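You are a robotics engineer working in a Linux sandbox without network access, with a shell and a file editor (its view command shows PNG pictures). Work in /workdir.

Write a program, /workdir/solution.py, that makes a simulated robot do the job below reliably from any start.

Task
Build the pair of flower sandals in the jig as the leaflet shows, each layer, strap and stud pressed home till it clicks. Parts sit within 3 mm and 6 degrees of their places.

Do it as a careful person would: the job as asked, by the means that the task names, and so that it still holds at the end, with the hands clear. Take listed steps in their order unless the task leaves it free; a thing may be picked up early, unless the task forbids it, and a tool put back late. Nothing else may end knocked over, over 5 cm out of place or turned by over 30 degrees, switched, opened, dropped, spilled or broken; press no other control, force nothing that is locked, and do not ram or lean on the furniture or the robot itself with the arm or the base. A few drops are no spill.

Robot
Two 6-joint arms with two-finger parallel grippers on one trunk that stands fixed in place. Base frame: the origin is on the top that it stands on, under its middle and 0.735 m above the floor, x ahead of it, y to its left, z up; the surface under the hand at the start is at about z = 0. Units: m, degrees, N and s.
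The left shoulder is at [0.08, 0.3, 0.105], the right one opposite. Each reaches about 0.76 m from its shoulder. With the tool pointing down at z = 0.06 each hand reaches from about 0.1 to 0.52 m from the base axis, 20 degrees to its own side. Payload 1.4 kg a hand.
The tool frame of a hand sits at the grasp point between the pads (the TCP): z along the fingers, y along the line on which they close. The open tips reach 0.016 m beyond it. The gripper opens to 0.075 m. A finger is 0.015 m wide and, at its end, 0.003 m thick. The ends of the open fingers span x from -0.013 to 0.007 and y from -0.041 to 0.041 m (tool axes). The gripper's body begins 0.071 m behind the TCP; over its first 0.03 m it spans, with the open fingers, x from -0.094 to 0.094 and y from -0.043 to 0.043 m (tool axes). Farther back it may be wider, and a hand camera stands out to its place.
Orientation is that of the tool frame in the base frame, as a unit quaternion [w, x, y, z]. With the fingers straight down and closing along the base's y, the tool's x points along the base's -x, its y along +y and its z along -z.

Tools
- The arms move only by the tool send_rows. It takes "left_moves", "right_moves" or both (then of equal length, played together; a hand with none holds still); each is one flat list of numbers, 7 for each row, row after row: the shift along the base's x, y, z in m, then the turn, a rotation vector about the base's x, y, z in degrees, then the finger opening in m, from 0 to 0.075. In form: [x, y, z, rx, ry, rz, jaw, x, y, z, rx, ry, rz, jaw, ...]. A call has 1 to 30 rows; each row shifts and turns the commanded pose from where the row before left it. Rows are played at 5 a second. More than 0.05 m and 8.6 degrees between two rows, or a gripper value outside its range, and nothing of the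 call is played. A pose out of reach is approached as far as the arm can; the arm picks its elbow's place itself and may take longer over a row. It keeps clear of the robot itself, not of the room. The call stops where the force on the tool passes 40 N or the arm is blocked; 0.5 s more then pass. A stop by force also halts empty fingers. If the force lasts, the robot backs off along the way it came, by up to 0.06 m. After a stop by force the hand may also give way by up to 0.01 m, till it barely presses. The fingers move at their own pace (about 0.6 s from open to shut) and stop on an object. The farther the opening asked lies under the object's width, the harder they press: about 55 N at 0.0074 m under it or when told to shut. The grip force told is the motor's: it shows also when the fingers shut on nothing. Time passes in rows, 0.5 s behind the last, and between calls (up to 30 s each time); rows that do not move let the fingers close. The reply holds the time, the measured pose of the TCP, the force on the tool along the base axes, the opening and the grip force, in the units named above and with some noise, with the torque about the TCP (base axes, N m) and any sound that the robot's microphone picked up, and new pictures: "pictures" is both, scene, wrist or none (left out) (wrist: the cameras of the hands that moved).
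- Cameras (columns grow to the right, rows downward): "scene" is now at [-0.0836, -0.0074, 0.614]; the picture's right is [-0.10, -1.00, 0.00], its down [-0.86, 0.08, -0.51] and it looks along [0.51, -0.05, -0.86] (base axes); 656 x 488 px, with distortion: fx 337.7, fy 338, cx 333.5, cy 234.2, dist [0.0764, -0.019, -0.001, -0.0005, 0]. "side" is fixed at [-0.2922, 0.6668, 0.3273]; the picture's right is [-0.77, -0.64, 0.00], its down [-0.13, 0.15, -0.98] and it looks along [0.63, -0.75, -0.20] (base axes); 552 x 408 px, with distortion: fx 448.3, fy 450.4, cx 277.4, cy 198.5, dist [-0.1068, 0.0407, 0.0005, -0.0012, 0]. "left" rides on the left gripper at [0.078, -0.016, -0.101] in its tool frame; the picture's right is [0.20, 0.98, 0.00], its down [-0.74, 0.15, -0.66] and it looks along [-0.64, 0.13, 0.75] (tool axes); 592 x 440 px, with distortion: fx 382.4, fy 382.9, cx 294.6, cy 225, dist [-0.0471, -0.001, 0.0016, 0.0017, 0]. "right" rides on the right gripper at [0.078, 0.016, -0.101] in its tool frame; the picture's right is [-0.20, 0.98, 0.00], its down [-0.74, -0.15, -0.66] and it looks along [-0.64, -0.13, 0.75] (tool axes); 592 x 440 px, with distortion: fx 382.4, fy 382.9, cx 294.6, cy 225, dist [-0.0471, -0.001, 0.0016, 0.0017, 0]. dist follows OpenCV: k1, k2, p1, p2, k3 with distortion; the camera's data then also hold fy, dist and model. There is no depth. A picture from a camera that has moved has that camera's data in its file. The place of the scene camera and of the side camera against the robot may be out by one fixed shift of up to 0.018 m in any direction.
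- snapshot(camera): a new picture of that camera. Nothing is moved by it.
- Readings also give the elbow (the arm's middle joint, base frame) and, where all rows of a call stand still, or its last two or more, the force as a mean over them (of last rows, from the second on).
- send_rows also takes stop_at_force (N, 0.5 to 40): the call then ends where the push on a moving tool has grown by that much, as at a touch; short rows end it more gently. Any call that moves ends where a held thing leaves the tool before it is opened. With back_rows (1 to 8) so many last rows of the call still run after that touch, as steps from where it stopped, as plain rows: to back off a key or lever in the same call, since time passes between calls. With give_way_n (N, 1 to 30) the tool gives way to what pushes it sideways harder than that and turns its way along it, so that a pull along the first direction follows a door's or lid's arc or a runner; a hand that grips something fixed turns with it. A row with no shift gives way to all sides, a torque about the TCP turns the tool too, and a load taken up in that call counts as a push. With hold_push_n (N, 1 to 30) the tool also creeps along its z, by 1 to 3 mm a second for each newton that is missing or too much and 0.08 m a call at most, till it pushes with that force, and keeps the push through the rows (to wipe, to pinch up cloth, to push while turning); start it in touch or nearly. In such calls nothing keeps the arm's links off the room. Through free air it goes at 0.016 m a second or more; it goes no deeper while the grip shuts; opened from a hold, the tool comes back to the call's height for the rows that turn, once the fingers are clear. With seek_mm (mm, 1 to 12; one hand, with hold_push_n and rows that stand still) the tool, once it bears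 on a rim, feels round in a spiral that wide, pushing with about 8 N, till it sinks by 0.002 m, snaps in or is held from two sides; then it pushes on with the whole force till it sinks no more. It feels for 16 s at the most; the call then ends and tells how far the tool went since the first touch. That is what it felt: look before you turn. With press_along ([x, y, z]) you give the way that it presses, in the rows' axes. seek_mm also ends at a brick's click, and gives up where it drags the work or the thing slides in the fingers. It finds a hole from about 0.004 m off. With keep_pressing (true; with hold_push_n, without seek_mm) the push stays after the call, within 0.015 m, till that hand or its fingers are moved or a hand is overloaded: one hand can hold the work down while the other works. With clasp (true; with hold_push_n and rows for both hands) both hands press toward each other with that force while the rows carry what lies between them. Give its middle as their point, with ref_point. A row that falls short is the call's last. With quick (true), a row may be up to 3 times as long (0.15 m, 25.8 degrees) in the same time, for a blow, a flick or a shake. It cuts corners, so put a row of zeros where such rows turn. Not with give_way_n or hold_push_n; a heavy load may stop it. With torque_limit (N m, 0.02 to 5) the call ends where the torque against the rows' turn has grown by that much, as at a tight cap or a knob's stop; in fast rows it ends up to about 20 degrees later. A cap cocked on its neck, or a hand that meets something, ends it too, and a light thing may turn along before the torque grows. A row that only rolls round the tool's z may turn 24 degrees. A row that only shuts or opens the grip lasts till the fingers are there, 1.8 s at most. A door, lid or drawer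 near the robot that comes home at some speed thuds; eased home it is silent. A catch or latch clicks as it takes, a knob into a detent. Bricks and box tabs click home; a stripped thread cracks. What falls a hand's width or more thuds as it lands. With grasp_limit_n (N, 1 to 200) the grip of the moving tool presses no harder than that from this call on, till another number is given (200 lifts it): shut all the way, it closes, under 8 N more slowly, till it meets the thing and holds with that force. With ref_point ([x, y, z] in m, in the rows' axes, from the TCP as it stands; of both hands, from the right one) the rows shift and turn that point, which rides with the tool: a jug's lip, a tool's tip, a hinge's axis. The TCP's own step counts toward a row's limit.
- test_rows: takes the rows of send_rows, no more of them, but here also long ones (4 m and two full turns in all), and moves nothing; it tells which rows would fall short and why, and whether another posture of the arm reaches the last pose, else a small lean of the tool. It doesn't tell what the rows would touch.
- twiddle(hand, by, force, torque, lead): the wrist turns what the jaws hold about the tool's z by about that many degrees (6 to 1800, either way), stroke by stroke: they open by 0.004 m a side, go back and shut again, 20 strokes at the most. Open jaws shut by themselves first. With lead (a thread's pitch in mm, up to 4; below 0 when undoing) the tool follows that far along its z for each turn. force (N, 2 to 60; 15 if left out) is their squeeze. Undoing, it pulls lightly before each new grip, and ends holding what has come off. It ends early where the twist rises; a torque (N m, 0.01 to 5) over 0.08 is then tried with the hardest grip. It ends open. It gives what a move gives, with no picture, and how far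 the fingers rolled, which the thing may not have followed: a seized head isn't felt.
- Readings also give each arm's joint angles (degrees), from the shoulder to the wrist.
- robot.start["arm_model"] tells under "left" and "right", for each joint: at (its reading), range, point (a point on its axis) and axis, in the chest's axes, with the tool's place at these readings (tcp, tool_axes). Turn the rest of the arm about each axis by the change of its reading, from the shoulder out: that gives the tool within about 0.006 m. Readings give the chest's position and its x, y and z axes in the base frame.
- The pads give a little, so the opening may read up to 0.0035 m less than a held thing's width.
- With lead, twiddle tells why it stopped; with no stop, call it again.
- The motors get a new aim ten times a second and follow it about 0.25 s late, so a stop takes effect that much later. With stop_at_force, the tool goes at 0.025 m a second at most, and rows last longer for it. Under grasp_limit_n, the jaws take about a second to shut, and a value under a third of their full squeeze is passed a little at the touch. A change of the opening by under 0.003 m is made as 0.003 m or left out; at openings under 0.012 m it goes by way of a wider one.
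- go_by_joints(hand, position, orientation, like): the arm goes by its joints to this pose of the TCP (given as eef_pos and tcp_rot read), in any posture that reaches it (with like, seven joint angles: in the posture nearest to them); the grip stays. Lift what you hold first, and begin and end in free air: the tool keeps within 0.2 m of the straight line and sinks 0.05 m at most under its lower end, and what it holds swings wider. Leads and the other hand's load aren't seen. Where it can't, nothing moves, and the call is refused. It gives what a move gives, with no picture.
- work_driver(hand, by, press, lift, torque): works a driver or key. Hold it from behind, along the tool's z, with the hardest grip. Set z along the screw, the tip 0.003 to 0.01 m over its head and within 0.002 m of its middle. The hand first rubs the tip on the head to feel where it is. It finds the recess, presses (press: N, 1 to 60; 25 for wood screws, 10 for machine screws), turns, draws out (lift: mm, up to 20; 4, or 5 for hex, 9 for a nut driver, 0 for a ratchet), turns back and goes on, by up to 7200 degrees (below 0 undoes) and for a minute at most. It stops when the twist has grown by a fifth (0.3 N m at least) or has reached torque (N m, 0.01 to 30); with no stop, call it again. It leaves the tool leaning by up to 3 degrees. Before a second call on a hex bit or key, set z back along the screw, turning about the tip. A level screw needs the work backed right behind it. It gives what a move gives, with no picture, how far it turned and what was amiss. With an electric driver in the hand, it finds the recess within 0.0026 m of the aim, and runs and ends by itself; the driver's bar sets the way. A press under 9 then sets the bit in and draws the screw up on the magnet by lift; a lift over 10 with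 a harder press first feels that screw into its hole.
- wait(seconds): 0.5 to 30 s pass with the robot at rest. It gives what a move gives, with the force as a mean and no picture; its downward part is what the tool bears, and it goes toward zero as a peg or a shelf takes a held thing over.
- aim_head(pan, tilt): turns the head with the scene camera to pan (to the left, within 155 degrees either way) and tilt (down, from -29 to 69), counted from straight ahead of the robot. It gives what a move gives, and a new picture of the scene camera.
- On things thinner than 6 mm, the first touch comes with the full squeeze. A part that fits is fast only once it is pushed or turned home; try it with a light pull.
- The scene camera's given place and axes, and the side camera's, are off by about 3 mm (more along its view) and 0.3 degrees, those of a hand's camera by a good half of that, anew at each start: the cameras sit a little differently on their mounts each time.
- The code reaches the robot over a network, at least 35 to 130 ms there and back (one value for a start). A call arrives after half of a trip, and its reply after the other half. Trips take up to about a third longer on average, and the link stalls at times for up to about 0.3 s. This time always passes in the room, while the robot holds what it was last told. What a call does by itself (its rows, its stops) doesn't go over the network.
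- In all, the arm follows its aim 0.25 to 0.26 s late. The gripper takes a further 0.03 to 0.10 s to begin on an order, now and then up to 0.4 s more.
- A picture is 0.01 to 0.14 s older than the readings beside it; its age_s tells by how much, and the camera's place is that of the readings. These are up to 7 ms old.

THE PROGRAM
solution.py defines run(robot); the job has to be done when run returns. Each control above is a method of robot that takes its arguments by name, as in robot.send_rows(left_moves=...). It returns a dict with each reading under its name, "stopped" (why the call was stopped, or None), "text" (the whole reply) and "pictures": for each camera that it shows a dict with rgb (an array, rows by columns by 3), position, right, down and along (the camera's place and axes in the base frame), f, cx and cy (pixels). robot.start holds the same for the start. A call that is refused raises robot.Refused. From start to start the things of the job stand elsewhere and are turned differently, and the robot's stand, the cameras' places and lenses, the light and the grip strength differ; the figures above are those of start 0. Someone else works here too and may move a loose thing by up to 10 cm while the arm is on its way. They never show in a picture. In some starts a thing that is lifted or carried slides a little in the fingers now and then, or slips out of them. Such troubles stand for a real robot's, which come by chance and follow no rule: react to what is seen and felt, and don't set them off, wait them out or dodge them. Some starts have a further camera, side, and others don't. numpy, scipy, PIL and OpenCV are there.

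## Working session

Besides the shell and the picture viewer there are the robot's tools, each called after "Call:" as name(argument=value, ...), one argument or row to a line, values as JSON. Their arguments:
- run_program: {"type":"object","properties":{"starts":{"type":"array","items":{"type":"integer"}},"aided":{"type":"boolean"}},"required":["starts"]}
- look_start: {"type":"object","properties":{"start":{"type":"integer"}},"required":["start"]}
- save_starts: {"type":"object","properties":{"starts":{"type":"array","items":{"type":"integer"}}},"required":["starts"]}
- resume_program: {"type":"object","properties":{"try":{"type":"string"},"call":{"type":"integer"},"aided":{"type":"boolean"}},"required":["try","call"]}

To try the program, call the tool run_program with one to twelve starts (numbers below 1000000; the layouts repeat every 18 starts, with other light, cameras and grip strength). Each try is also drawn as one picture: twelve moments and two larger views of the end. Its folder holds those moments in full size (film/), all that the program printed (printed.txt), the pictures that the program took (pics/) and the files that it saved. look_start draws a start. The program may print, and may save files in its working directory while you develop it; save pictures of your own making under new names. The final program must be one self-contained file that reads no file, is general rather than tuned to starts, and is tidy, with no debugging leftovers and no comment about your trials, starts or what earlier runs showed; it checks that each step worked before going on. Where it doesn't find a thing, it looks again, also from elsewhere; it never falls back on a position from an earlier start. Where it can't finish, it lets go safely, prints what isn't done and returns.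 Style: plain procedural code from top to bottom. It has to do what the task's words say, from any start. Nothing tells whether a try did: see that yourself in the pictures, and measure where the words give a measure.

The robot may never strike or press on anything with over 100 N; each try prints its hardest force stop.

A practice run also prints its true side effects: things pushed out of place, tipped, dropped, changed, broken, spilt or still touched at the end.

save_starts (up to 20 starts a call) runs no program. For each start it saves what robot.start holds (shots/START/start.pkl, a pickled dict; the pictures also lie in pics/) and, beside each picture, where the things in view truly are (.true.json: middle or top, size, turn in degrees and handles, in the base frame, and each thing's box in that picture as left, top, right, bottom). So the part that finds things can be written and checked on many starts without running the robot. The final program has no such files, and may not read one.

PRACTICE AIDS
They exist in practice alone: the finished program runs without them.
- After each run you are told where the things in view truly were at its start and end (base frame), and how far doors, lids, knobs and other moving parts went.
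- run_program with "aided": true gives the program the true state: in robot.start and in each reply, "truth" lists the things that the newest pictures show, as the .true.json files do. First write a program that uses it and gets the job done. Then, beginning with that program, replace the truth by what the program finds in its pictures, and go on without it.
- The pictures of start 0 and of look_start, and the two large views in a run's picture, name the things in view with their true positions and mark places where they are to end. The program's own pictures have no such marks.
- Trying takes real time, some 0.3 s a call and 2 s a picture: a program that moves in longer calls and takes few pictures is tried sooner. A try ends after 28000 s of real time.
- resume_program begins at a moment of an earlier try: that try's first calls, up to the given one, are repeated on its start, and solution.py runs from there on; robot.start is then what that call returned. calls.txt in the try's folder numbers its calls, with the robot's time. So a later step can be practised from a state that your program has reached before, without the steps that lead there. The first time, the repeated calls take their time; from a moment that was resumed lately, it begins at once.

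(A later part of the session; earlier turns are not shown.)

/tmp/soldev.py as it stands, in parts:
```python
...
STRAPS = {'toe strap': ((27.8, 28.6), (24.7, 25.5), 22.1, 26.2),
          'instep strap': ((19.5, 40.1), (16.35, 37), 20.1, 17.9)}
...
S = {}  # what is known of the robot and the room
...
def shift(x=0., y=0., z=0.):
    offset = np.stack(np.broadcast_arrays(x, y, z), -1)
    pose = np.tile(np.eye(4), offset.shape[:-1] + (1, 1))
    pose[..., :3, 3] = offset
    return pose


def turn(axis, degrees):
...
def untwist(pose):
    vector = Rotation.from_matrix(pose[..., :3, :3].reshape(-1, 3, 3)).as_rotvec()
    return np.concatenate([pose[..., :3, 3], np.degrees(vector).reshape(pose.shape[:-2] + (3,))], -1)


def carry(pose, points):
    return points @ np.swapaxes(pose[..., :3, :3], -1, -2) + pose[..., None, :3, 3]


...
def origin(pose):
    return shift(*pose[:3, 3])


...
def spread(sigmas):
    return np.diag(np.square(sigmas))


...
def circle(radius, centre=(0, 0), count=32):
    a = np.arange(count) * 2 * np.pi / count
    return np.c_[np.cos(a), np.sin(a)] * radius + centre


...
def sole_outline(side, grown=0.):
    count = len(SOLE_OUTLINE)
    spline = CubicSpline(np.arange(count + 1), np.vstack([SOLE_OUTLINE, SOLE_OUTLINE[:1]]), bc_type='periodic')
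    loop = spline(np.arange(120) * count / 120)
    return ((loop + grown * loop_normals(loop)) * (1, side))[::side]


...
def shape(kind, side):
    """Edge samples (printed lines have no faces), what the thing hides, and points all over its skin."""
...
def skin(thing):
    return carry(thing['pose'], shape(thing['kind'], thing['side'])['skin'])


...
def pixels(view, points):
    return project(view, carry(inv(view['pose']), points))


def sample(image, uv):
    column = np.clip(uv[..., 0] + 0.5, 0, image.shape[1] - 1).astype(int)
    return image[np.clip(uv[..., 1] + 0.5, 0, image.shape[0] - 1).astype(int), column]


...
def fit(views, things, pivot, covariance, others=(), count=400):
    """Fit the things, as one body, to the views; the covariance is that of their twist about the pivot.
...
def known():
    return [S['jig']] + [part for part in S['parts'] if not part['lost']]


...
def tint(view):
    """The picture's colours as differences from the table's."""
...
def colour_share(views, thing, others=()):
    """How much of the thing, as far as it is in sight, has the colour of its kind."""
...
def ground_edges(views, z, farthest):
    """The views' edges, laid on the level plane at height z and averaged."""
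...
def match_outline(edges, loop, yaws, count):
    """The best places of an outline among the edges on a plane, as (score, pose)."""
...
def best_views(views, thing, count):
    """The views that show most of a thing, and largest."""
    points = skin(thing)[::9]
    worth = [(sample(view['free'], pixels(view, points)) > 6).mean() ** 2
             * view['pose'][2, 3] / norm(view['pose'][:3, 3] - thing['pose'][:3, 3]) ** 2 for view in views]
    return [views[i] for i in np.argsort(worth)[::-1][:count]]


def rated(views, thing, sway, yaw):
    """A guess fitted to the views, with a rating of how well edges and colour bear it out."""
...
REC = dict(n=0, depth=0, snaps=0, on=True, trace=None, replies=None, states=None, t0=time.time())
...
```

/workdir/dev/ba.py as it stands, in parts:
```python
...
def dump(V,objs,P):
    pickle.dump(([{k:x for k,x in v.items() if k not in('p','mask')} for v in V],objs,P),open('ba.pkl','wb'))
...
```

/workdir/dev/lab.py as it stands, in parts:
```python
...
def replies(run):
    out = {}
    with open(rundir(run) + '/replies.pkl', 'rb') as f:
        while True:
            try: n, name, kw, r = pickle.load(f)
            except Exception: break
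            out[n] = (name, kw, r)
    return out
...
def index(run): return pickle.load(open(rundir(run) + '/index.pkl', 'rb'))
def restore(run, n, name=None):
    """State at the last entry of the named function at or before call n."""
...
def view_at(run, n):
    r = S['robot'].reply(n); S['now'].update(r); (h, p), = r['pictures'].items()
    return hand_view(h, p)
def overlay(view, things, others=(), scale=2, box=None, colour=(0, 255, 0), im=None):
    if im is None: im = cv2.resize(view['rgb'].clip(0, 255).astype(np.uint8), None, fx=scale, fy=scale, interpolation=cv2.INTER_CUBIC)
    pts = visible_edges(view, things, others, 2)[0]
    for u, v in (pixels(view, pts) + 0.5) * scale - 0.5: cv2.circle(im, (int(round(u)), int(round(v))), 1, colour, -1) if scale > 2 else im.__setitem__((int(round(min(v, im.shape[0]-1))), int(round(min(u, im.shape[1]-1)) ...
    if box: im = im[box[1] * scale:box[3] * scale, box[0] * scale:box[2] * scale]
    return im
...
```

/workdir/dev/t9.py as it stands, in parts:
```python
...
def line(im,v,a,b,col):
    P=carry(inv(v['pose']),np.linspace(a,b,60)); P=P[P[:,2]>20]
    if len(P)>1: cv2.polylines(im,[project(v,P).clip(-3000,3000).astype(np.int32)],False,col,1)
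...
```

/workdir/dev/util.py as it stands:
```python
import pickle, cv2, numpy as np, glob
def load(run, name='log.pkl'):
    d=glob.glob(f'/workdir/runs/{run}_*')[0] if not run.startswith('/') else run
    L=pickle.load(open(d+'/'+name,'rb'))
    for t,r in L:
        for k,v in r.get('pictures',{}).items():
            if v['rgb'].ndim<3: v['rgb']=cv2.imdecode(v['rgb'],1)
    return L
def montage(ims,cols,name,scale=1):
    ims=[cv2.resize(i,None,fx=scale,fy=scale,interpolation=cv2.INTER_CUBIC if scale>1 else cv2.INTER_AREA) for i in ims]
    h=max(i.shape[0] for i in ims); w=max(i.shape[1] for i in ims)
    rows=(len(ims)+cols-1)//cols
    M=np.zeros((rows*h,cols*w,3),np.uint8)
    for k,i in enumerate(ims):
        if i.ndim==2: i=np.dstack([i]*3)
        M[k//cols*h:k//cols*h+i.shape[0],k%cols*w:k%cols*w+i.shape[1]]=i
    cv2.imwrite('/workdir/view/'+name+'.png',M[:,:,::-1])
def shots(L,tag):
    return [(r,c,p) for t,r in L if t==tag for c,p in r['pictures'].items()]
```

View /workdir/view/a.png

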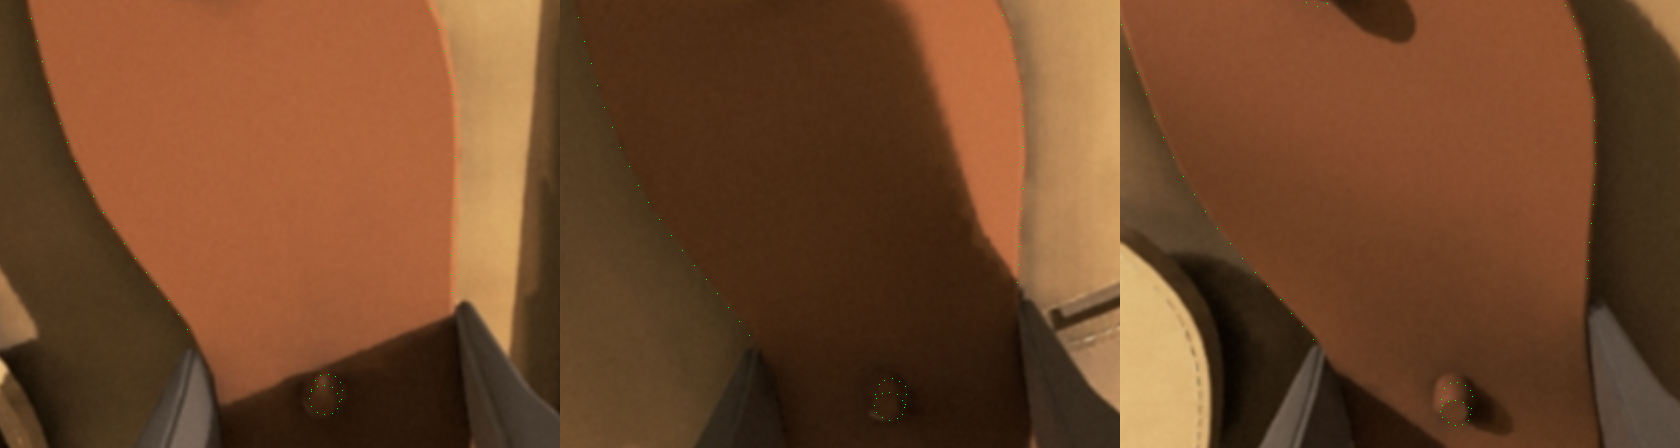

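```bash
cd /workdir/dev; cat src/d_find.py
```

```text
# ---------------------------------------------------------------- finding things

# Tests on log(red / green) and log(blue / green), both counted from the table's.
COLOURS = {
    'tread': lambda r, b: (r > 0.1) & (r < 0.5) & (b < 0.17),
    'midsole': lambda r, b: (r > -0.05) & (r < 0.5) & (b > 0.12),
    'footbed': lambda r, b: (np.abs(r) < 0.1) & (np.abs(b) < 0.25),
    'cushion': lambda r, b: (r < -0.3) & (b > 0.3),
    'toe strap': lambda r, b: r > 0.42,
    'instep strap': lambda r, b: r > 0.42,
    'flower': lambda r, b: (r < 0) & (r > -0.3) & (b > 0.12),
    'stud': lambda r, b: (b < -0.33) & (r < 0.45),
}
BLOB_AREAS = {'cushion': (250, 900), 'toe strap': (350, 2600), 'instep strap': (350, 2600),
              'flower': (200, 1100), 'stud': (40, 330)}
GROUND_STEP = 2.5


def ground_grid(step, z=0.):
    x, y = np.meshgrid(np.arange(TABLE[0], TABLE[1], step), np.arange(TABLE[2], TABLE[3], step))
    return np.dstack([x, y, np.full(x.shape, z)])


def tint(view):
    """The picture's colours as differences from the table's."""
    if 'tint' not in view:
        logs = np.log(view['rgb'] + 10)
        colours = logs[..., ::2] - logs[..., 1:2]
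        table = ground_grid(10).reshape(-1, 3)
        uv = pixels(view, table[height_at(S['bench'], table) == 0])
        uv = uv[sample(view['free'], uv) > 2]
        usual = np.median(sample(colours, uv) if len(uv) > 50 else colours.reshape(-1, 2), 0)
        view['tint'] = (colours - usual).astype(np.float16)
    return view['tint']


def colour_share(views, thing, others=()):
    """How much of the thing, as far as it is in sight, has the colour of its kind."""
    points, votes = skin(thing)[::3], []
    for view in views:
        uv = pixels(view, points)
        seen = (sample(view['free'], uv) > 2) & ~hidden(points, view['pose'][:3, 3], others)
        votes.append(COLOURS[thing['kind']](*sample(tint(view), uv[seen]).T))
    votes = np.concatenate(votes)
    return votes.mean() if len(votes) else 0


def colour_rating(views, thing, others):
    return np.clip(colour_share(views, thing, others) / 0.5, 0.7 if thing['kind'] == 'flower' else 0, 1)


def ground_edges(views, z, farthest):
    """The views' edges, laid on the level plane at height z and averaged."""
    grid = ground_grid(GROUND_STEP, z)
    total, weights = np.zeros(grid.shape[:2] + (2,), np.float32), np.full(grid.shape[:2], 1e-3, np.float32)
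    for view in views:
        uv, distance = pixels(view, grid).astype(np.float32), norm(grid - view['pose'][:3, 3], axis=2)
        smooth = cv2.GaussianBlur(tone(view), (0, 0), 0.35 * GROUND_STEP * view['f'] / view['pose'][2, 3])
        weight = (sample(view['free'], uv) > 7) * (distance < farthest) * (view['pose'][2, 3] / distance) ** 3
        total += edge_field(cv2.remap(smooth, uv, None, cv2.INTER_LINEAR), 0.02) * weight[..., None]
        weights += weight
    return cv2.GaussianBlur(total / weights[..., None], (0, 0), 0.8)


def match_outline(edges, loop, yaws, count):
    """The best places of an outline among the edges on a plane, as (score, pose)."""
    half = int(norm(loop, axis=1).max() / GROUND_STEP) + 2
    best, best_yaw = np.zeros(edges.shape[:2], np.float32), np.zeros(edges.shape[:2])
    for yaw in yaws:
        turned = loop @ turn('z', yaw)[:2, :2].T
        kernel = np.zeros((2 * half + 1, 2 * half + 1, 2), np.float32)
        column, row = np.round(turned / GROUND_STEP + half).astype(int).T
        np.add.at(kernel, (row, column), doubled(loop_normals(turned)) / len(loop))
        score = sum(cv2.filter2D(edges[..., i], -1, kernel[..., i], borderType=cv2.BORDER_CONSTANT) for i in (0, 1))
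        best_yaw[score > best] = yaw
        best = np.maximum(best, score)
    found = []
    for _ in range(count):
        row, column = np.unravel_index(best.argmax(), best.shape)
        place = shift(TABLE[0] + GROUND_STEP * column, TABLE[2] + GROUND_STEP * row)
        found.append((best[row, column], place @ turn('z', best_yaw[row, column])))
        cv2.circle(best, (int(column), int(row)), 12, 0, -1)
    return found


def find_jig():
    """Find the jig with the head camera, and set the robot's base in the jig's frame."""
    picture, (pan, tilt) = S['robot'].snapshot(camera='scene')['pictures']['scene'], S['now']['head pan, tilt']
    plate = rectangle((0, 0), *JIG_SIZE[:2], [70, 70])
    for other_pan, other_tilt in ((pan + 20, tilt), (pan - 20, tilt), (0, 45), (-40, 50), (30, 50), (pan, tilt)):
        view = as_view(picture, S['base'] @ camera_pose(picture))
        score, pose = match_outline(ground_edges([view], JIG_SIZE[2], 1200), plate, (0, -2, 2), 1)[0]
        if score > 0.54:
            S['base'] = inv(origin(pose)) @ S['base']
            return
        picture = S['robot'].aim_head(pan=other_pan, tilt=other_tilt)['pictures']['scene']
    raise Trouble('the jig is not in sight')


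def viewpoints(hand, targets, count, nearest, farthest):
    """Joint angles, drawn at random, from which the hand's camera looks down on one of the targets."""
    rng, mount = S['rng'], S['mount'][hand]
    target = targets[rng.integers(len(targets), size=count)]
    x, y, _ = (target - foot(hand)[:3, 3]).T
    pose = (turn('z', np.degrees(np.arctan2(y, x))) @ turn('y', rng.uniform(-50, 15, count))
            @ turn('x', rng.uniform(-40, 40, count)) @ turn('z', rng.uniform(-115, 115, count)) @ DOWN)
    ray = pose[:, :3, :3] @ mount[:3, :3] @ unit(np.array([0, -0.22, 1]))
    pose[:, :3, 3] = target - ray * rng.uniform(nearest, farthest, (count, 1)) - pose[:, :3, :3] @ mount[:3, 3]
    q, margin = joints_for(hand, pose)
    q = q[(margin > 8) & (ray[:, 2] < -0.6)]
    return q[room(hand, q, 75, chart()) > 30] if len(q) else q


def in_sight(hand, q, points, border):
    """Which points the hand's camera would see well from each of the joint angles."""
    cameras, blank = tool_at(hand, q) @ S['mount'][hand], S['blank'][hand]
    rays = points - cameras[:, None, :3, 3]
    distance = norm(rays, axis=2)
    free = sample(blank['free'], project(blank, carry(inv(cameras), points))) > border
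    return free & (distance < 400) & (rays[..., 2] < -0.6 * distance)


def visit(hand, q):
    """A list with the view from these joint angles; it is empty if the arm does not get there."""
    try:
        travel(hand, q)
        set_fingers(hand, 75)
        return [look(hand)]
    except Trouble as trouble:
        print(trouble)
        return []


def calibrate(hand):
    """Look at the jig in the postures that the arm's errors leave most in doubt. Gives the views."""
    marks, views = shape('jig', 1)['edges'][::9, 0], []
    for _ in range(12):
        q = viewpoints(hand, marks * (0.3, 0.3, 1), 1500, 190, 330)
        if not len(q):
            break
        share = in_sight(hand, q, marks, 10).mean(1)
        q = q[np.argsort(-share)[:max(3, (share > 0.62).sum()) if views else 3][:60]]
        views += [view for view in visit(hand, max(q, key=lambda one: np.linalg.slogdet(doubt(hand, one))[1]))
                  if anchor(view, count=800 if views else 4000)]
        if len(views) == 6:
            break
    return views


def survey(targets):
    """Views from the hands that between them cover the target points."""
    q = {hand: viewpoints(hand, targets, 2500, 210, 330) for hand in S['hands']}
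    sight = {hand: in_sight(hand, q[hand], targets, 28) for hand in q if len(q[hand])}
    unseen, chosen, views = np.ones(len(targets), bool), {hand: [] for hand in SIDES}, []
    while sight:
        gain, hand, i = max(((s @ (1 * unseen)).max(), hand, (s @ (1 * unseen)).argmax()) for hand, s in sight.items())
        if gain < 3:
            break
        unseen &= ~sight[hand][i]
        chosen[hand].append(q[hand][i])
    for hand in sorted(SIDES, key=lambda one: one != S['working']):
        while chosen[hand]:
            nearest = np.argmin([np.abs(one - joints(hand)).max() for one in chosen[hand]])
            views += visit(hand, chosen[hand].pop(nearest))
    return views


def resting(kind, side):
    """The ways in which a part rests on a level top. A strap is taken to lie with its toe edge up."""
    if kind not in STRAPS:
        return [np.eye(4)]
    _, _, width, half = STRAPS[kind]
    skew = np.degrees(np.arctan(0.83 * STAGGER / half * side))
    return [shift(z=width / 2 + 0.7) @ turn('y', -90.8) @ turn('z', -skew), shift(z=TAB)]


def best_views(views, thing, count):
    """The views that show most of a thing, and largest."""
    points = skin(thing)[::9]
    worth = [(sample(view['free'], pixels(view, points)) > 6).mean() ** 2
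             * view['pose'][2, 3] / norm(view['pose'][:3, 3] - thing['pose'][:3, 3]) ** 2 for view in views]
    return [views[i] for i in np.argsort(worth)[::-1][:count]]


def rated(views, thing, sway, yaw):
    """A guess fitted to the views, with a rating of how well edges and colour bear it out."""
    others, pivot = known(), origin(thing['pose'])
    found = fit(views, [thing], pivot, spread((sway, sway, 1.5, 0.4, 0.4, yaw)), others)
    seeming = dict(thing, pose=found['motion'] @ thing['pose'])
    rating = found['quality'] * min(1, found['seen'] / 30) * colour_rating(views, seeming, others)
    return dict(thing, pose=slid(thing['pose'], seeming['pose']), rating=rating)


def sole_guesses(views, kind, side):
    guesses = []
    for z in (STAND, 0) if kind == 'footbed' else (0,):
        edges = ground_edges(views, z + KINDS[kind]['top'], 480)
        for _, pose in match_outline(edges, sole_outline(side), range(0, 360, 5), 7):
            thing = dict(kind=kind, side=side, pose=shift(z=z) @ pose)
            near = best_views(views, thing, 2)
            if colour_share(near, thing, known()) > 0.3:
                guesses.append(rated(near, thing, 2.5, 3))
    return guesses


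def patches(view, kind):
    """A mask of what has a kind's colour and is no known thing."""
    mask = (COLOURS[kind](*np.moveaxis(tint(view), 2, 0)) & (view['free'] > 2)).astype(np.uint8)
    for thing in known():
        if thing['kind'] == kind or (thing['kind'] in STRAPS and kind in STRAPS):
            radius = int(3 * view['f'] / norm(view['pose'][:3, 3] - thing['pose'][:3, 3])) + 1
            for u, v in pixels(view, skin(thing)[::2]).clip(-999, 999).astype(int).tolist():
                cv2.circle(mask, (u, v), radius, 0, -1)
    return cv2.morphologyEx(cv2.morphologyEx(mask, cv2.MORPH_OPEN, np.ones((3, 3))), cv2.MORPH_CLOSE, np.ones((5, 5)))


def best_leads(found):
    """Leads in the order of the prices that they begin with, without these, and two at most for one place."""
    kept = []
    for _, view, point, ground in sorted(found, key=lambda one: one[0]):
        if sum(norm(point - before) < 18 for _, before, _ in kept) < 2:
            kept.append((view, point, ground))
    return kept


def blobs(views, kind):
    """Patches of a kind's colour and size, as (view, the point that it shows, the height of the ground there)."""
    found, heights = [], chart()['tips']
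    for view in views:
        _, labels, stats, centres = cv2.connectedComponentsWithStats(patches(view, kind))
        for label in np.flatnonzero(stats[:, 4] > 40)[1:]:
            ray = view['pose'][:3, :3] @ unit(np.r_[(centres[label] - view['centre']) / view['f'], 1])
            way = view['pose'][:3, 3] + ray * np.arange(60., 480)[:, None]
            middle = 11 if kind in STRAPS else 0.55 * KINDS[kind]['top']
            hits = np.flatnonzero(way[:, 2] < height_at(heights, way) + middle)
            if len(hits) and height_at(S['bench'], way[hits[0]] + ((0, 0, 0), (15, 0, 0))).max() < 10:
                distance, low, high = 60 + hits[0], *BLOB_AREAS[kind]
                cut = view['free'][labels == label].min() < 4
                if low < stats[label, 4] * (distance / view['f']) ** 2 < high:
                    found.append((distance / -ray[2] + 500 * cut, view, way[hits[0]], height_at(heights, way[hits[0]])))
    return best_leads(found)


def flower_outlines(views):
    """Like blobs, but by a flower's outline: in shadow its colour tells little."""
    top, heights, found = KINDS['flower']['top'], chart()['tips'], []
    petals = shape('flower', 1)['edges'][:60, 0, :2]
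    for view, ground in product(views, np.intersect1d(heights.round(), (0, JIG_SIZE[2], SANDAL_TOP))):
        for score, pose in match_outline(ground_edges([view], ground + top, 400), petals, range(0, 72, 8), 2):
            if abs(height_at(heights, pose[:3, 3]) - ground) < 3:
                found.append((-score, view, pose[:3, 3] + (0, 0, ground + top / 2), ground))
    return best_leads(found)[:6]


def middle_of(thing):
    return shift(*skin(thing).mean(0))


def best_placed(views, things, covariance):
    """Guesses, each moved to where it roughly fits the first view, from the best to the worst in all views."""
    scored = []
    for thing in things:
        pivot = middle_of(thing)
        found = [rough_fit([view], [thing], pivot, covariance, count=150, finest=2) for view in views]
        scored.append((-sum(score for _, score in found), moved([thing], pivot @ twist(found[0][0]) @ inv(pivot))[0]))
    return [thing for _, thing in sorted(scored, key=lambda one: one[0])]


def small_guesses(views, kind, side):
    guesses = []
    for view, point, ground in blobs(views, kind) + (flower_outlines(views) if kind == 'flower' else []):
        eye, things = view['pose'][:3, 3], []
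        for rest in resting(kind, side):
            for yaw in range(0, 360 // KINDS[kind]['turns'], 15):
                thing = dict(kind=kind, side=side, pose=turn('z', yaw) @ rest)
                middle = skin(thing).mean(0)
                x, y, _ = eye + (point - eye) * (ground + middle[2] - eye[2]) / (point[2] - eye[2]) - middle
                things.append(dict(thing, pose=shift(x, y, ground) @ thing['pose']))
        if len(things) > 3:
            things = best_placed([view], things, spread((6, 6, 0.1, 0.1, 0.1, 5)))
        for guess in (rated([view], thing, 3, 5) for thing in things[:3]):
            if guess['rating'] > 0.42:
                again = [rated([one], guess, 2.5, 3)['rating'] for one in best_views(views, guess, 3) if one is not view]
                guesses.append(dict(guess, rating=0.7 * guess['rating'] + 0.3 * max(again + [0.5 * guess['rating']])))
    return guesses


def found_at(part, pose, level):
    if part['kind'] in STRAPS and part['pose'] is not None:
        # Its ends look alike: take the way round that it has had to turn less for.
        pose = min((pose, pose @ turn('z', 180)), key=lambda one: norm(offset(part['pose'], one)[3:]))
    part.update(pose=pose, lost=False, level=level)


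def identify(views, kinds):
    """Find the parts that are lost in the views. Of guesses at one place, the best rated holds."""
    missing = {}
    for part in S['parts']:
        if part['lost'] and part['kind'] in kinds:
            handed = part['kind'] in SOLES or part['kind'] in STRAPS
            missing.setdefault((part['kind'], part['side'] if handed else 1), []).append(part)
    guesses = [guess for kind, side in missing
               for guess in (sole_guesses if kind in SOLES else small_guesses)(views, kind, side)]
    for guess in sorted(guesses, key=lambda one: -one['rating']):
        sole, parts = guess['kind'] in SOLES, missing[guess['kind'], guess['side']]
        free = all(norm(skin(guess).mean(0) - skin(thing).mean(0)) > 45 if sole
                   else apart(skin(guess)[::2], skin(thing)[::2]) > 2.5
                   for thing in known()[1:] if (thing['kind'] in SOLES) == sole)
        if parts and free and guess['rating'] > 0.42:
            found_at(parts.pop(0 if guess['pose'][1, 3] > 0 else -1), guess['pose'], True)
            if guess['kind'] == 'footbed' and abs(guess['pose'][2, 3] - STAND) < 1:
                S['stands'].append(carry(guess['pose'], np.mgrid[-57:58:3, -24:25:3, 0:1].reshape(3, -1).T))


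def learn_from_soles(views):
    """Soles that lie level tell a camera's height and lean, which calibrates the arms far from the jig."""
    for view in views:
        for part in S['parts']:
            if part['kind'] in SOLES and not part['lost']:
                refresh(view)
                sighting(view, part, 3, teach=True)
    for view in views:
        refresh(view)


def refresh(view):
    view['pose'] = tool_at(view['hand'], view['q']) @ S['mount'][view['hand']]


def sighting(view, part, sway, teach=False):
    """Fit a loose part to a hand's view; its place is in doubt by the sway."""
    pivot, lean = origin(part['pose']), 0.2 if part['level'] else 3
    looseness = spread((sway, sway, lean, lean, lean, 1.2 * sway))
    reckoned = view['pose'] @ inv(S['mount'][view['hand']])
    covariance = looseness + reframed(doubt(view['hand'], view['q']), inv(pivot) @ reckoned)
    found = fit([view], [part], pivot, covariance, [thing for thing in known() if thing is not part])
    if teach and found['quality'] > 0.6 and found['seen'] > 110:
        learn(view, found, pivot, covariance, looseness)
    return found


def table_points(centre=None, radius=0):
    points = ground_grid(22).reshape(-1, 3)
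    keep = (height_at(S['bench'], points) < 10) & (points[:, 0] > S['base'][0, 3] + 20)
    return points[keep if centre is None else keep & (norm(points[:, :2] - centre[:2], axis=1) < radius)]


def views_round(point, distance, others=()):
    """Three views of a point, from sides as different as can be."""
    q = {hand: viewpoints(hand, point[None], 2500, distance - 30, distance + 40) for hand in S['hands']}
    hand, views = max(q, key=lambda one: len(q[one]) * (1 + (one == S['working']))), []
    if len(q[hand]):
        eyes, heights = (tool_at(hand, q[hand]) @ S['mount'][hand])[:, :3, 3], chart()['tips']
        rays = unit(eyes - point)
        likeness = 2.0 * (above(heights, np.linspace(point + 25 * rays, eyes, 30, axis=1)) < 0) + (rays[:, 2] < 0.7)
        for _ in range(3):
            best = np.argmin(likeness)
            likeness = np.maximum(likeness, rays @ rays[best])
            views += visit(hand, q[hand][best])
    for view in views:
        anchor(view, others, teach=False)
    return views


def fallen_guesses(part, views, point):
    """Poses near a point that a part may have: at rest on something level, and any way up."""
    kind, side = part['kind'], part['side']
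    if kind in SOLES:
        poses = [shift(z=z) @ pose for z in (0, STAND, 22, 34) for _, pose in match_outline(
            ground_edges(views, z + KINDS[kind]['top'], 480), sole_outline(side), range(0, 360, 5), 6)]
        return [[pose for pose in poses if norm(pose[:2, 3] - point[:2]) < 90]] * 2
    cloud = point + np.mgrid[-24:25:2, -24:25:2, -24:25:2].reshape(3, -1).T
    votes = sum(sample(patches(view, kind), pixels(view, cloud)) for view in views) * (cloud[:, 2] > 0)
    middle, own = shift(*cloud[votes == votes.max()].mean(0)), shift(*-shape(kind, side)['skin'].mean(0))
    level = [turn('z', yaw) @ rest for rest in resting(kind, side) for yaw in range(0, 360 // KINDS[kind]['turns'], 15)]
    if kind in ROUND:
        tumbled = [turn('z', yaw) @ turn('y', tilt) for yaw in range(0, 360, 20) for tilt in range(20, 181, 20)]
    else:
        tumbled = twist(np.c_[np.zeros((4000, 3)), Rotation.random(4000, 0).as_rotvec(degrees=True)])
        tumbled = tumbled[:500] if kind in STRAPS else tumbled[tumbled[:, 2, 2] > 0.5][:150]
    return middle @ np.array(level) @ own, middle @ np.array(tumbled) @ own


def all_round_fit(views, thing, lean):
    """A guess fitted to views from several sides, each of which may be a little out of place, with a rating."""
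    views, others = [dict(view) for view in views], known()
    for sway in (4, 1.5):
        found = fit(views, [thing], middle_of(thing), spread((sway, sway, sway, lean, lean, 2 * sway)), others, 1000)
        thing = moved([thing], found['motion'])[0]
        each = [fit([view], [thing], middle_of(thing), spread((1, 1, 1, 0.1, 0.1, 0.1)), others) for view in views]
        for view, one in zip(views, each):
            view['pose'] = inv(one['motion']) @ view['pose']
    quality = sum(one['quality'] * one['seen'] for one in each) / (sum(one['seen'] for one in each) + 5)
    return dict(thing, rating=quality * colour_rating(views, thing, others), level=lean < 1)


def supported(thing):
    """Whether a thing rests on what is known, and is neither sunk in it nor afloat."""
    points, maps = skin(thing), chart()
    sunk = points[:, 2] + 4 < height_at(maps['tips'], points)
    return sunk.mean() < 0.4 and above(maps['tight'], points) < 6


def make_out(part, point):
    """Find how a part lies near a point, whichever way it has fallen."""
    views, guesses = views_round(point, 280 if part['kind'] in SOLES else 190), []
    if len(views) < 2:
        return
    for poses, lean in zip(fallen_guesses(part, views, point), (0.3, 8)):
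        things = best_placed(views, [dict(part, pose=pose) for pose in poses], spread((3, 3, 2, lean, lean, 7)))
        guesses += [all_round_fit(views, thing, lean) for thing in things[:5]]
    best = max(filter(supported, guesses), key=lambda one: one['rating'] + 0.06 * one['level'], default=None)
    if best and best['rating'] > 0.5:
        on_table = skin(best)[:, 2].min() < 4
        found_at(part, grounded(part, best['pose']) if on_table else best['pose'], best['level'] or part['kind'] in ROUND)


def mislaid(part, why):
    """Note that a part has to be looked for again, farther afield each time. Gives the trouble to raise."""
    part.update(lost=True, misses=part['misses'] + 1)
    return Trouble(f"the {part['name']} {why}")


def search(part):
    """Look for a lost part round where it last was, and then all over the table."""
    sole = part['kind'] in SOLES
    for radius in (70, 170, None, None)[np.clip(part['misses'] - 1, 0, 2):]:
        if part['lost'] and sole and part['fallen']:
            make_out(part, part['pose'][:3, 3] * (1, 1, 0.2))
        if part['lost'] and (radius is None or part['pose'] is not None):
            points = table_points(part['pose'][:3, 3] if radius else None, radius)
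            views = survey(points) if len(points) else []
            if views and (sole or part['kind'] == 'flower' or not part['fallen']):
                identify(views, KINDS)
            leads = [] if sole or not part['lost'] else [point for _, point, _ in blobs(views, part['kind'])]
            for point in leads[:4]:
                if part['lost']:
                    make_out(part, point)
    if part['lost']:
        raise Trouble(f"the {part['name']} is nowhere to be seen")
```

```bash
cd /workdir/dev; grep -n -i "found\|identify\|lost\|search" ../runs/023_start25/trace.txt | cut -c1-200 | head -50
```

```text
58:  77  186.9   identify 10.0s
63:  77  186.9      left cushion LOST
64:  77  186.9      right cushion LOST
66:  77  186.9      right footbed LOST
67:  77  186.9      left toe strap LOST
68:  77  186.9      right toe strap LOST
69:  77  186.9      left instep strap LOST
70:  77  186.9      right instep strap LOST
71:  77  186.9      left flower LOST
72:  77  186.9      right flower LOST
73:  77  186.9      left stud LOST
74:  77  186.9      right stud LOST
77:  77  186.9   identify 35.2s
85:  77  186.9      right footbed LOST
119: 124  305.1   identify 2.2s
127: 124  305.1      right footbed LOST
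582: 370  690.2   search left footbed
586: 373  698.3     identify 3.0s
588: 373  698.3        right footbed LOST
643: 403  743.0   search right footbed
669: 451  843.0     identify 2.5s
1086: 733 1257.8   search left flower
1090: 737 1268.2     identify 0.5s
```

```bash
cd /workdir/dev; cat tail.py | sed -n 1,200p | cut -c1-170 | head -130; sed -n 640,675p ../runs/023_start25/trace.txt | cut -c1-160
```

```text
# ================= development only
import pickle, time, traceback, os
np.set_printoptions(precision=1, suppress=True, linewidth=220)
REC = dict(n=0, depth=0, snaps=0, on=True, trace=None, replies=None, states=None, t0=time.time())
OPT = dict()
#OPTS


def note(*words):
    line = f"{REC['n']:4d} {S['now']['clock'] if 'now' in S else 0:6.1f} " + '  ' * REC['depth'] + ' '.join(str(w) for w in words)
    if REC['trace']:
        REC['trace'].write(line + '\n'); REC['trace'].flush()
    else:
        print(line)


class Spy:
    def __init__(self, robot):
        self.r, self.start, self.Refused = robot, robot.start, robot.Refused

    def __getattr__(self, name):
        def call(**kw):
            reply = getattr(self.r, name)(**kw)
            REC['n'] += 1
            if REC['replies']:
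                slim = dict(reply, pictures={c: {k: v for k, v in p.items() if k != 'rgb'} for c, p in reply.get('pictures', {}).items()})
                pickle.dump((REC['n'], name, kw, slim), REC['replies']); REC['replies'].flush()
            if reply.get('stopped') or reply.get('heard') or 'out of reach' in reply['text']:
                note('!!', reply.get('stopped'), reply.get('heard'), 'OOR' * ('out of reach' in reply['text']))
            return reply
        return call


def brief(x):
    if isinstance(x, dict):
        if 'name' in x: return x['name']
        if 'quality' in x: return f"q={x['quality']:.2f} n={x['seen']} {x['twist']}"
        if 'grip' in x: return f"{x['part']['name']} {x['hand']} grip {untwist(x['grip'] @ DOWN)} seating {x['seating']}"
        if 'rgb' in x: return 'view'
        return 'dict'
    if isinstance(x, np.ndarray):
        return str(untwist(x)) if x.shape == (4, 4) else str(x) if x.size <= 6 else f'array{x.shape}'
    if isinstance(x, (list, tuple)): return f'[{len(x)}]'
    if isinstance(x, float): return f'{x:.2f}'
    return getattr(x, '__name__', str(x))


def snapshot(name, args):
    if REC['states']:
        state = {k: v for k, v in S.items() if k not in ('robot', 'bench', 'blank', 'came')}
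        if state.get('held'): state['held'] = {k: v for k, v in state['held'].items() if k != 'maps'}
        args = tuple({k: v for k, v in a.items() if k != 'maps'} if isinstance(a, dict) and 'maps' in a else a for a in args)
        state['now'] = {k: v for k, v in S['now'].items() if k != 'pictures'}
        REC['index'].append((REC['n'], name, REC['states'].tell()))
        pickle.dump((state, args), REC['states']); REC['states'].flush()
        pickle.dump(REC['index'], open('index.pkl', 'wb'))


def traced(name, enter, keep, after=None):
    inner = globals()[name]

    def outer(*args, **kw):
        if keep: snapshot(name, args)
        if enter: note(name, *[brief(a) for a in args])
        REC['depth'] += enter
        t = time.process_time()
        try:
            result = inner(*args, **kw)
        except Trouble as trouble:
            REC['depth'] -= enter
            if not hasattr(trouble, 'told'): note('TROUBLE', name, trouble)
            trouble.told = 1
            raise
        REC['depth'] -= enter
        t = time.process_time() - t
        if after: after(result, args, t)
        return result
    outer.__name__ = name
    globals()[name] = outer


def truth_of(part):
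    at = (inv(S['base']) @ part['pose'])[:3, 3] if part['pose'] is not None else np.zeros(3)
    word = {'tread': 'tread', 'midsole': 'midsole', 'flower': 'strap flower'}.get(part['kind'], part['kind'])
    near = [t for t in S['now'].get('truth') or [] if word in t['name']]
    if near:
        t = min(near, key=lambda t: norm(np.array(t['centre'][:2]) * 1000 - at[:2]))
        return f"truth {np.array(t['centre']) * 1000} yaw {t['yaw']} tilt {t['tilt']} z {t['foot_top_z']} | mine {at}"
    return ''


def after_fit(result, args, t):
    if REC.get('fits', True): note('fit', args[1][0]['kind'], len(args[1]), brief(result))


def hush(name):
    inner = globals()[name]

    def outer(*args, **kw):
        before, REC['fits'] = REC.get('fits', True), False
        try: return inner(*args, **kw)
        finally: REC['fits'] = before
    globals()[name] = outer


def after_go(result, args, t):
    note('go', offset(tool(args[0]), args[1]), 'z', round(args[1][2, 3], 1), 'F', np.array(S['now'][args[0] + '_ft_force']))


def after_push(result, args, t):
    note('push', args[1], tool(args[0])[:3, 3], 'F', np.array(S['now'][args[0] + '_ft_force']), 'w', round(gape(args[0]), 1))


def after_identify(result, args, t):
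    note(f'identify {t:.1f}s')
    for part in S['parts']:
        if not part['home']: note('  ', part['name'], 'LOST' if part['lost'] else untwist(part['pose']))


hush('identify'); hush('learn_from_soles'); hush('make_out')
traced('all_round_fit', 0, 0, lambda r, a, t: note('guess', a[2], f"{r['rating']:.2f}", untwist(r['pose'])))
traced('make_out', 1, 1, lambda r, a, t: note('made out', 'LOST' if a[0]['lost'] else f"{untwist(a[0]['pose'])} tilt {np.degrees(np.arccos(a[0]['pose'][2, 2].clip(-1, 1))
traced('fit', 0, 0, after_fit)
traced('go', 0, 0, after_go)
traced('plan_shove', 0, 0, lambda r, a, t: note('shove plan', r[0], untwist(r[1] @ shift(*TIP) @ DOWN), r[2], f'{t:.1f}s'))
traced('measure', 0, 0, lambda r, a, t: note('misfit', len(a[0]), f'{r[1]:.2f}'))
traced('push', 0, 0, after_push)
traced('identify', 0, 0, after_identify)
 403  743.0       misfit 1 0.51
 403  743.0       inspect True clicked True truth [306.   5.  39.] yaw -1.0 tilt 0 z [0.035, 0.042] | mine [297.    7.2  35. ]
 403  743.0 fit_part right footbed
 403  743.0   search right footbed
 403  743.0     survey array(1006, 3)
 404  745.9       travel left [-60.7  18.8 101.2  36.   40.5 -78.7] 0.0s
 407  753.2       travel left [-56.5 -13.  115.6  64.6  26.4 -50.8] 0.2s
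 409  757.4       travel left [-25.  -16.1 110.3  71.6 -10.5 -85.8] 0.0s
 411  760.2       travel left [ -52.    -0.    97.4   79.5   12.4 -103.1] 0.0s
 413  764.1       travel left [ -4.3  28.7  79.6  59.7   7.8 -73.2] 0.0s
 415  766.6       travel left [ 12.8  10.7 102.9  62.4  20.3 -42.6] 0.0s
 417  769.2       travel left [ 15.8 -42.9 138.8  49.7  17.1 -53.2] 0.0s
 419  772.8       travel left [   5.3   22.    93.5   24.9   16.3 -100.1] 0.0s
 421  778.8       travel left [-21.6   8.   90.3  70.6   0.   16.6] 0.0s
 423  785.0       travel left [-77.2  11.8  87.8  61.6  -5.4 107.4] 0.0s
 425  792.2       travel left [  0. -25.  62.  70.   0.   0.] 0.0s
 426  795.8       travel right [  0.9  -9.  109.6  79.9  11.5  50.6] 0.1s
 428  799.3       travel right [36.1 15.1 81.8 63.7  6.  66.2] 0.0s
 430  801.9       travel right [ 35.5 -14.9 107.6  74.1   1.   86.5] 0.0s
 432  805.1       travel right [ 61.5  15.5 101.5  42.7 -35.2  91.3] 0.0s
 434  807.7       travel right [ 73.9  33.6  53.7  74.7 -16.2  75.7] 0.0s
 436  814.8       travel right [-11.3  29.3  85.4  27.2  -1.2  85.6] 0.0s
 438  817.6       travel right [-13.1  25.8  73.2  64.1 -21.4  96.5] 0.0s
 440  823.6       travel right [ -5.3  -5.2 115.1  72.6  26.6 -24.1] 0.0s
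 442  827.2       travel right [  9.9  39.1  74.7  76.7  36.8 -64.1] 0.0s
 444  829.9       travel right [  3.7  21.6  79.4  79.    7.2 -78.7] 0.0s
 446  833.3       travel right [ 40.7  27.6  64.2  73.8   2.6 -34.4] 0.0s
 448  837.4       travel right [ 76.3  28.2  91.2  52.2  48.6 -60.3] 0.0s
 450  842.2       travel right [-27.9 -49.6 132.4  78.4  -8.6 -91.8] 0.0s
 451  843.0     identify 2.5s
 451  843.0        right footbed [ -29.4 -280.1   12.     0.     0.     9.4]
 451  843.0        left toe strap [-35.1 341.3  11.7 -32.4 -87.8 -42.7]
 451  843.0        right toe strap [ 280.8 -348.7   11.7  -91.6  -47.7  -83.5]
 451  843.0        left instep strap [147.8 278.8  10.7 -20.8 -90.6 -36.3]
 451  843.0        right instep strap [ -31.8 -387.2   10.8  -78.9  -58.4  -65.8]
 451  843.0        left flower [219.8 266.7  -0.1  -0.1   0.   46.8]
```

```bash
cd /workdir/dev; cat > q31.py <<'E'
from lab import *
run='23_25'
print([e[:2] for e in index(run) if e[0]<130])
REC['fits']=False
R=replies(run)
restore(run,174,'pick')
views=[view_at(run,n) for n in R if R[n][1].get('pictures')=='wrist' and n<=77]
views2=[view_at(run,n) for n in R if R[n][1].get('pictures')=='wrist' and 77<n<=124]
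true=S['base']@shift(275-4,-300+2,0); true=shift(*true[:2,3],12)@turn('z',2)
print(true[:3,3])
for vs in (views,views2):
    for z in (12,):
        edges=ground_edges(vs,z+7,480)
        for sc,pose in match_outline(edges,sole_outline(-1),range(0,360,5),7):
            thing=dict(kind='footbed',side=-1,pose=shift(z=z)@pose); near=best_views(vs,thing,2)
            print(round(sc,2),untwist(pose)[[0,1,5]],round(colour_share(near,thing,known()),2), round(rated(near,thing,2.5,3)['rating'],2))
thing=dict(kind='footbed',side=-1,pose=true)
ims=[overlay(v,[thing],scale=1) for vs in (views,views2) for v in best_views(vs,thing,2)]
montage(ims,2,'a',1)
E
python q31.py
```

```text
[(2, 'find_jig'), (3, 'take_stock'), (3, 'calibrate'), (16, 'calibrate'), (33, 'survey'), (77, 'survey'), (124, 'fit_part'), (124, 'plan'), (124, 'pick'), (127, 'locate'), (129, 'locate')]
[ -26.5 -260.5   12. ]
0.76 [ -30.  -257.5    0. ] 0.17 0.26
0.73 [ 145. -165.   -5.] 0.1 0.02
0.64 [ -42.5 -155.  -175. ] 0.29 0.09
0.64 [-30. 270.  -5.] 0.94 0.37
0.57 [120.  152.5 -15. ] 0.15 0.07
0.51 [-237.5 -222.5  -95. ] 0.19 0.07
0.51 [-122.5  152.5  155. ] 0.27 0.07
0.84 [ -30.  -257.5    0. ] 0.2 0.27
0.78 [ 142.5 -165.    -5. ] 0.05 0.01
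0.69 [ -35.  -162.5 -175. ] 0.21 0.12
0.63 [-27.5 267.5  -5. ] 0.91 0.48
0.58 [122.5 160.  -20. ] 0.13 0.07
0.48 [ 300.  -187.5    0. ] 0.29 0.09
0.48 [-130.   157.5  -35. ] 0.19 0.06
```

View /workdir/view/a.png

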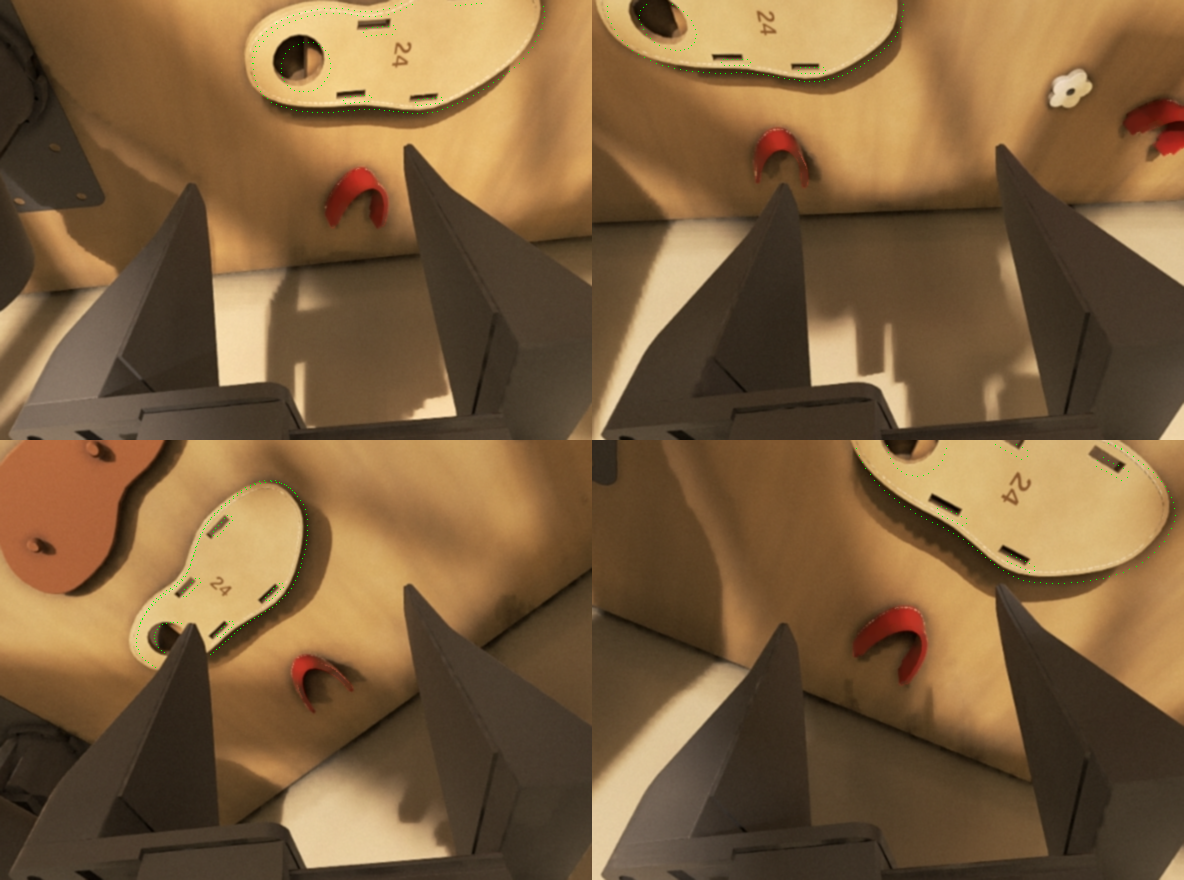

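```bash
cd /workdir/dev; ls ../runs; cat > q32.py <<'E'
from lab import *
import sys
REC['fits']=False
out=[]
for run in sys.argv[1:]:
    R=replies(run); idx=index(run)
    n0=[e[0] for e in idx if e[1]=='fit_part'][0]
    restore(run,n0,'fit_part')
    views=[view_at(run,n) for n in R if R[n][1].get('pictures')=='wrist' and n<=n0]
    for p in S['parts']:
        if p['lost']:
            if run=='23_25': p=dict(p,pose=shift(-30,-257.5,12))
            else: print(run,p['name'],'lost'); continue
        for v in best_views(views,p,3):
            f=fit([v],[p],origin(p['pose']),spread((3,3,1.5,.4,.4,3)),[])
            if f['quality']<0.55: continue
            q=dict(p,pose=f['motion']@p['pose'])
            pts=carry(q['pose'],shape(q['kind'],q['side'])['face']) if q['kind'] not in STRAPS else skin(q)
            uv=pixels(v,pts); uv=uv[sample(v['free'],uv)>2]
            if len(uv)<5: continue
            t=sample(tint(v),uv).astype(float)
            logs=np.log(v['rgb']+10); ab=np.median(sample(logs[...,::2]-logs[...,1:2],uv),0)
            out.append((run,p['kind'],*np.median(t,0),*ab,np.median(sample(v['rgb'],uv)[:,1]),colour_share([v],q)))
pickle.dump(out,open(f'/tmp/tints_{sys.argv[1]}.pkl','wb'))
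E
nproc; free -g | head -2
```

```text
016_start1
016_start11
016_start2
016_start3
016_start4
016_start8
017_start10
017_start11
017_start5
017_start6
017_start9
019_start12
019_start13
019_start14
019_start15
019_start16
019_start17
022_start12
023_start25
023_start30
023_start31
023_start32
023_start33
023_start34
2
               total        used        free      shared  buff/cache   available
Mem:               3           0           3           0           0           3
```

```bash
cd /workdir/dev; (python q32.py 16_1 16_11 16_2 16_3 16_4 16_8 17_10 17_11 17_5 17_6 17_9 & python q32.py 19_12 19_13 19_14 19_15 19_16 19_17 23_25 23_30 23_31 23_32 23_33 23_34; wait) 2>&1 | tail; cat > q33.py <<'E'
import pickle,glob,numpy as np
import matplotlib; matplotlib.use('Agg'); import matplotlib.pyplot as P
D=sum((pickle.load(open(f,'rb')) for f in glob.glob('/tmp/tints_*.pkl')),[])
fig,ax=P.subplots(1,2,figsize=(15,7))
for k in ('tread','midsole','footbed','cushion','toe strap','instep strap','flower','stud'):
    a=np.array([d[2:] for d in D if d[1]==k])
    ax[0].plot(a[:,0],a[:,1],'.',label=k); ax[1].plot(a[:,2],a[:,3],'.')
    print(k,len(a),np.percentile(a[:,0],[0,2,50,98,100]).round(2),np.percentile(a[:,1],[0,2,50,98,100]).round(2),np.percentile(a[:,5],[0,2,10]).round(2))
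ax[0].legend(); ax[0].grid(); ax[1].grid(); P.tight_layout(); P.savefig('/workdir/view/a.png',dpi=80)
E
python q33.py
```

```text
16_3 right toe strap lost
16_3 right instep strap lost
16_4 right instep strap lost
17_9 left footbed lost
23_33 right instep strap lostTraceback (most recent call last):
  File "/workdir/dev/q33.py", line 2, in <module>
    import matplotlib; matplotlib.use('Agg'); import matplotlib.pyplot as P
    ^^^^^^^^^^^^^^^^^
ModuleNotFoundError: No module named 'matplotlib'
```

```bash
cd /workdir/dev; cat > q33.py <<'E'
import pickle,glob,numpy as np,cv2
D=sum((pickle.load(open(f,'rb')) for f in glob.glob('/tmp/tints_*.pkl')),[])
im=np.full((700,1400,3),255,np.uint8)
cols=[(0,90,200),(200,0,200),(0,170,170),(200,150,0),(0,0,255),(0,0,140),(90,90,90),(0,170,0)]
f=lambda r,b,o:(int(o+300+250*r),int(400-250*b))
for o in (0,700):
    for g in np.arange(-1,1.6,.25): cv2.line(im,f(g,-1.2,o),f(g,1.6,o),(225,)*3 if g else (150,)*3); cv2.line(im,f(-1.2,g,o),f(1.6,g,o),(225,)*3 if g else (150,)*3)
for i,k in enumerate(('tread','midsole','footbed','cushion','toe strap','instep strap','flower','stud')):
    a=np.array([d[2:] for d in D if d[1]==k])
    for r in a: cv2.circle(im,f(r[0],r[1],0),2,cols[i],-1); cv2.circle(im,f(r[2],r[3],700),2,cols[i],-1)
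    cv2.putText(im,k,(5,20+18*i),0,.5,cols[i])
    print(k,len(a),np.percentile(a[:,0],[0,2,50,98,100]).round(2),np.percentile(a[:,1],[0,2,50,98,100]).round(2),np.percentile(a[:,5],[0,2,10]).round(2))
cv2.imwrite('/workdir/view/a.png',im)
E
python q33.py
```

```text
tread 136 [0.09 0.14 0.21 0.3  0.3 ] [-0.17 -0.13 -0.04  0.02  0.02] [0.43 0.81 0.89]
midsole 138 [-0.16 -0.1  -0.    0.21  0.34] [0.11 0.21 0.4  0.45 0.46] [0.24 0.29 0.63]
footbed 134 [-0.16 -0.15 -0.06  0.03  0.08] [-0.11 -0.04  0.09  0.23  0.29] [0.09 0.17 0.34]
cushion 138 [-0.89 -0.86 -0.75 -0.42 -0.17] [0.34 0.38 0.6  0.72 0.74] [0.06 0.53 0.62]
toe strap 125 [0.32 0.42 0.68 0.84 0.92] [-0.09 -0.04  0.1   0.19  0.2 ] [0.29 0.5  0.63]
instep strap 103 [0.22 0.37 0.62 0.89 0.92] [-0.12 -0.07  0.1   0.21  0.23] [0.16 0.3  0.56]
flower 137 [-0.24 -0.23 -0.15 -0.07 -0.06] [0.09 0.11 0.31 0.39 0.4 ] [0.06 0.24 0.67]
stud 134 [0.1  0.13 0.19 0.28 0.33] [-1.01 -0.93 -0.75 -0.63 -0.51] [0.46 0.54 0.61]
```

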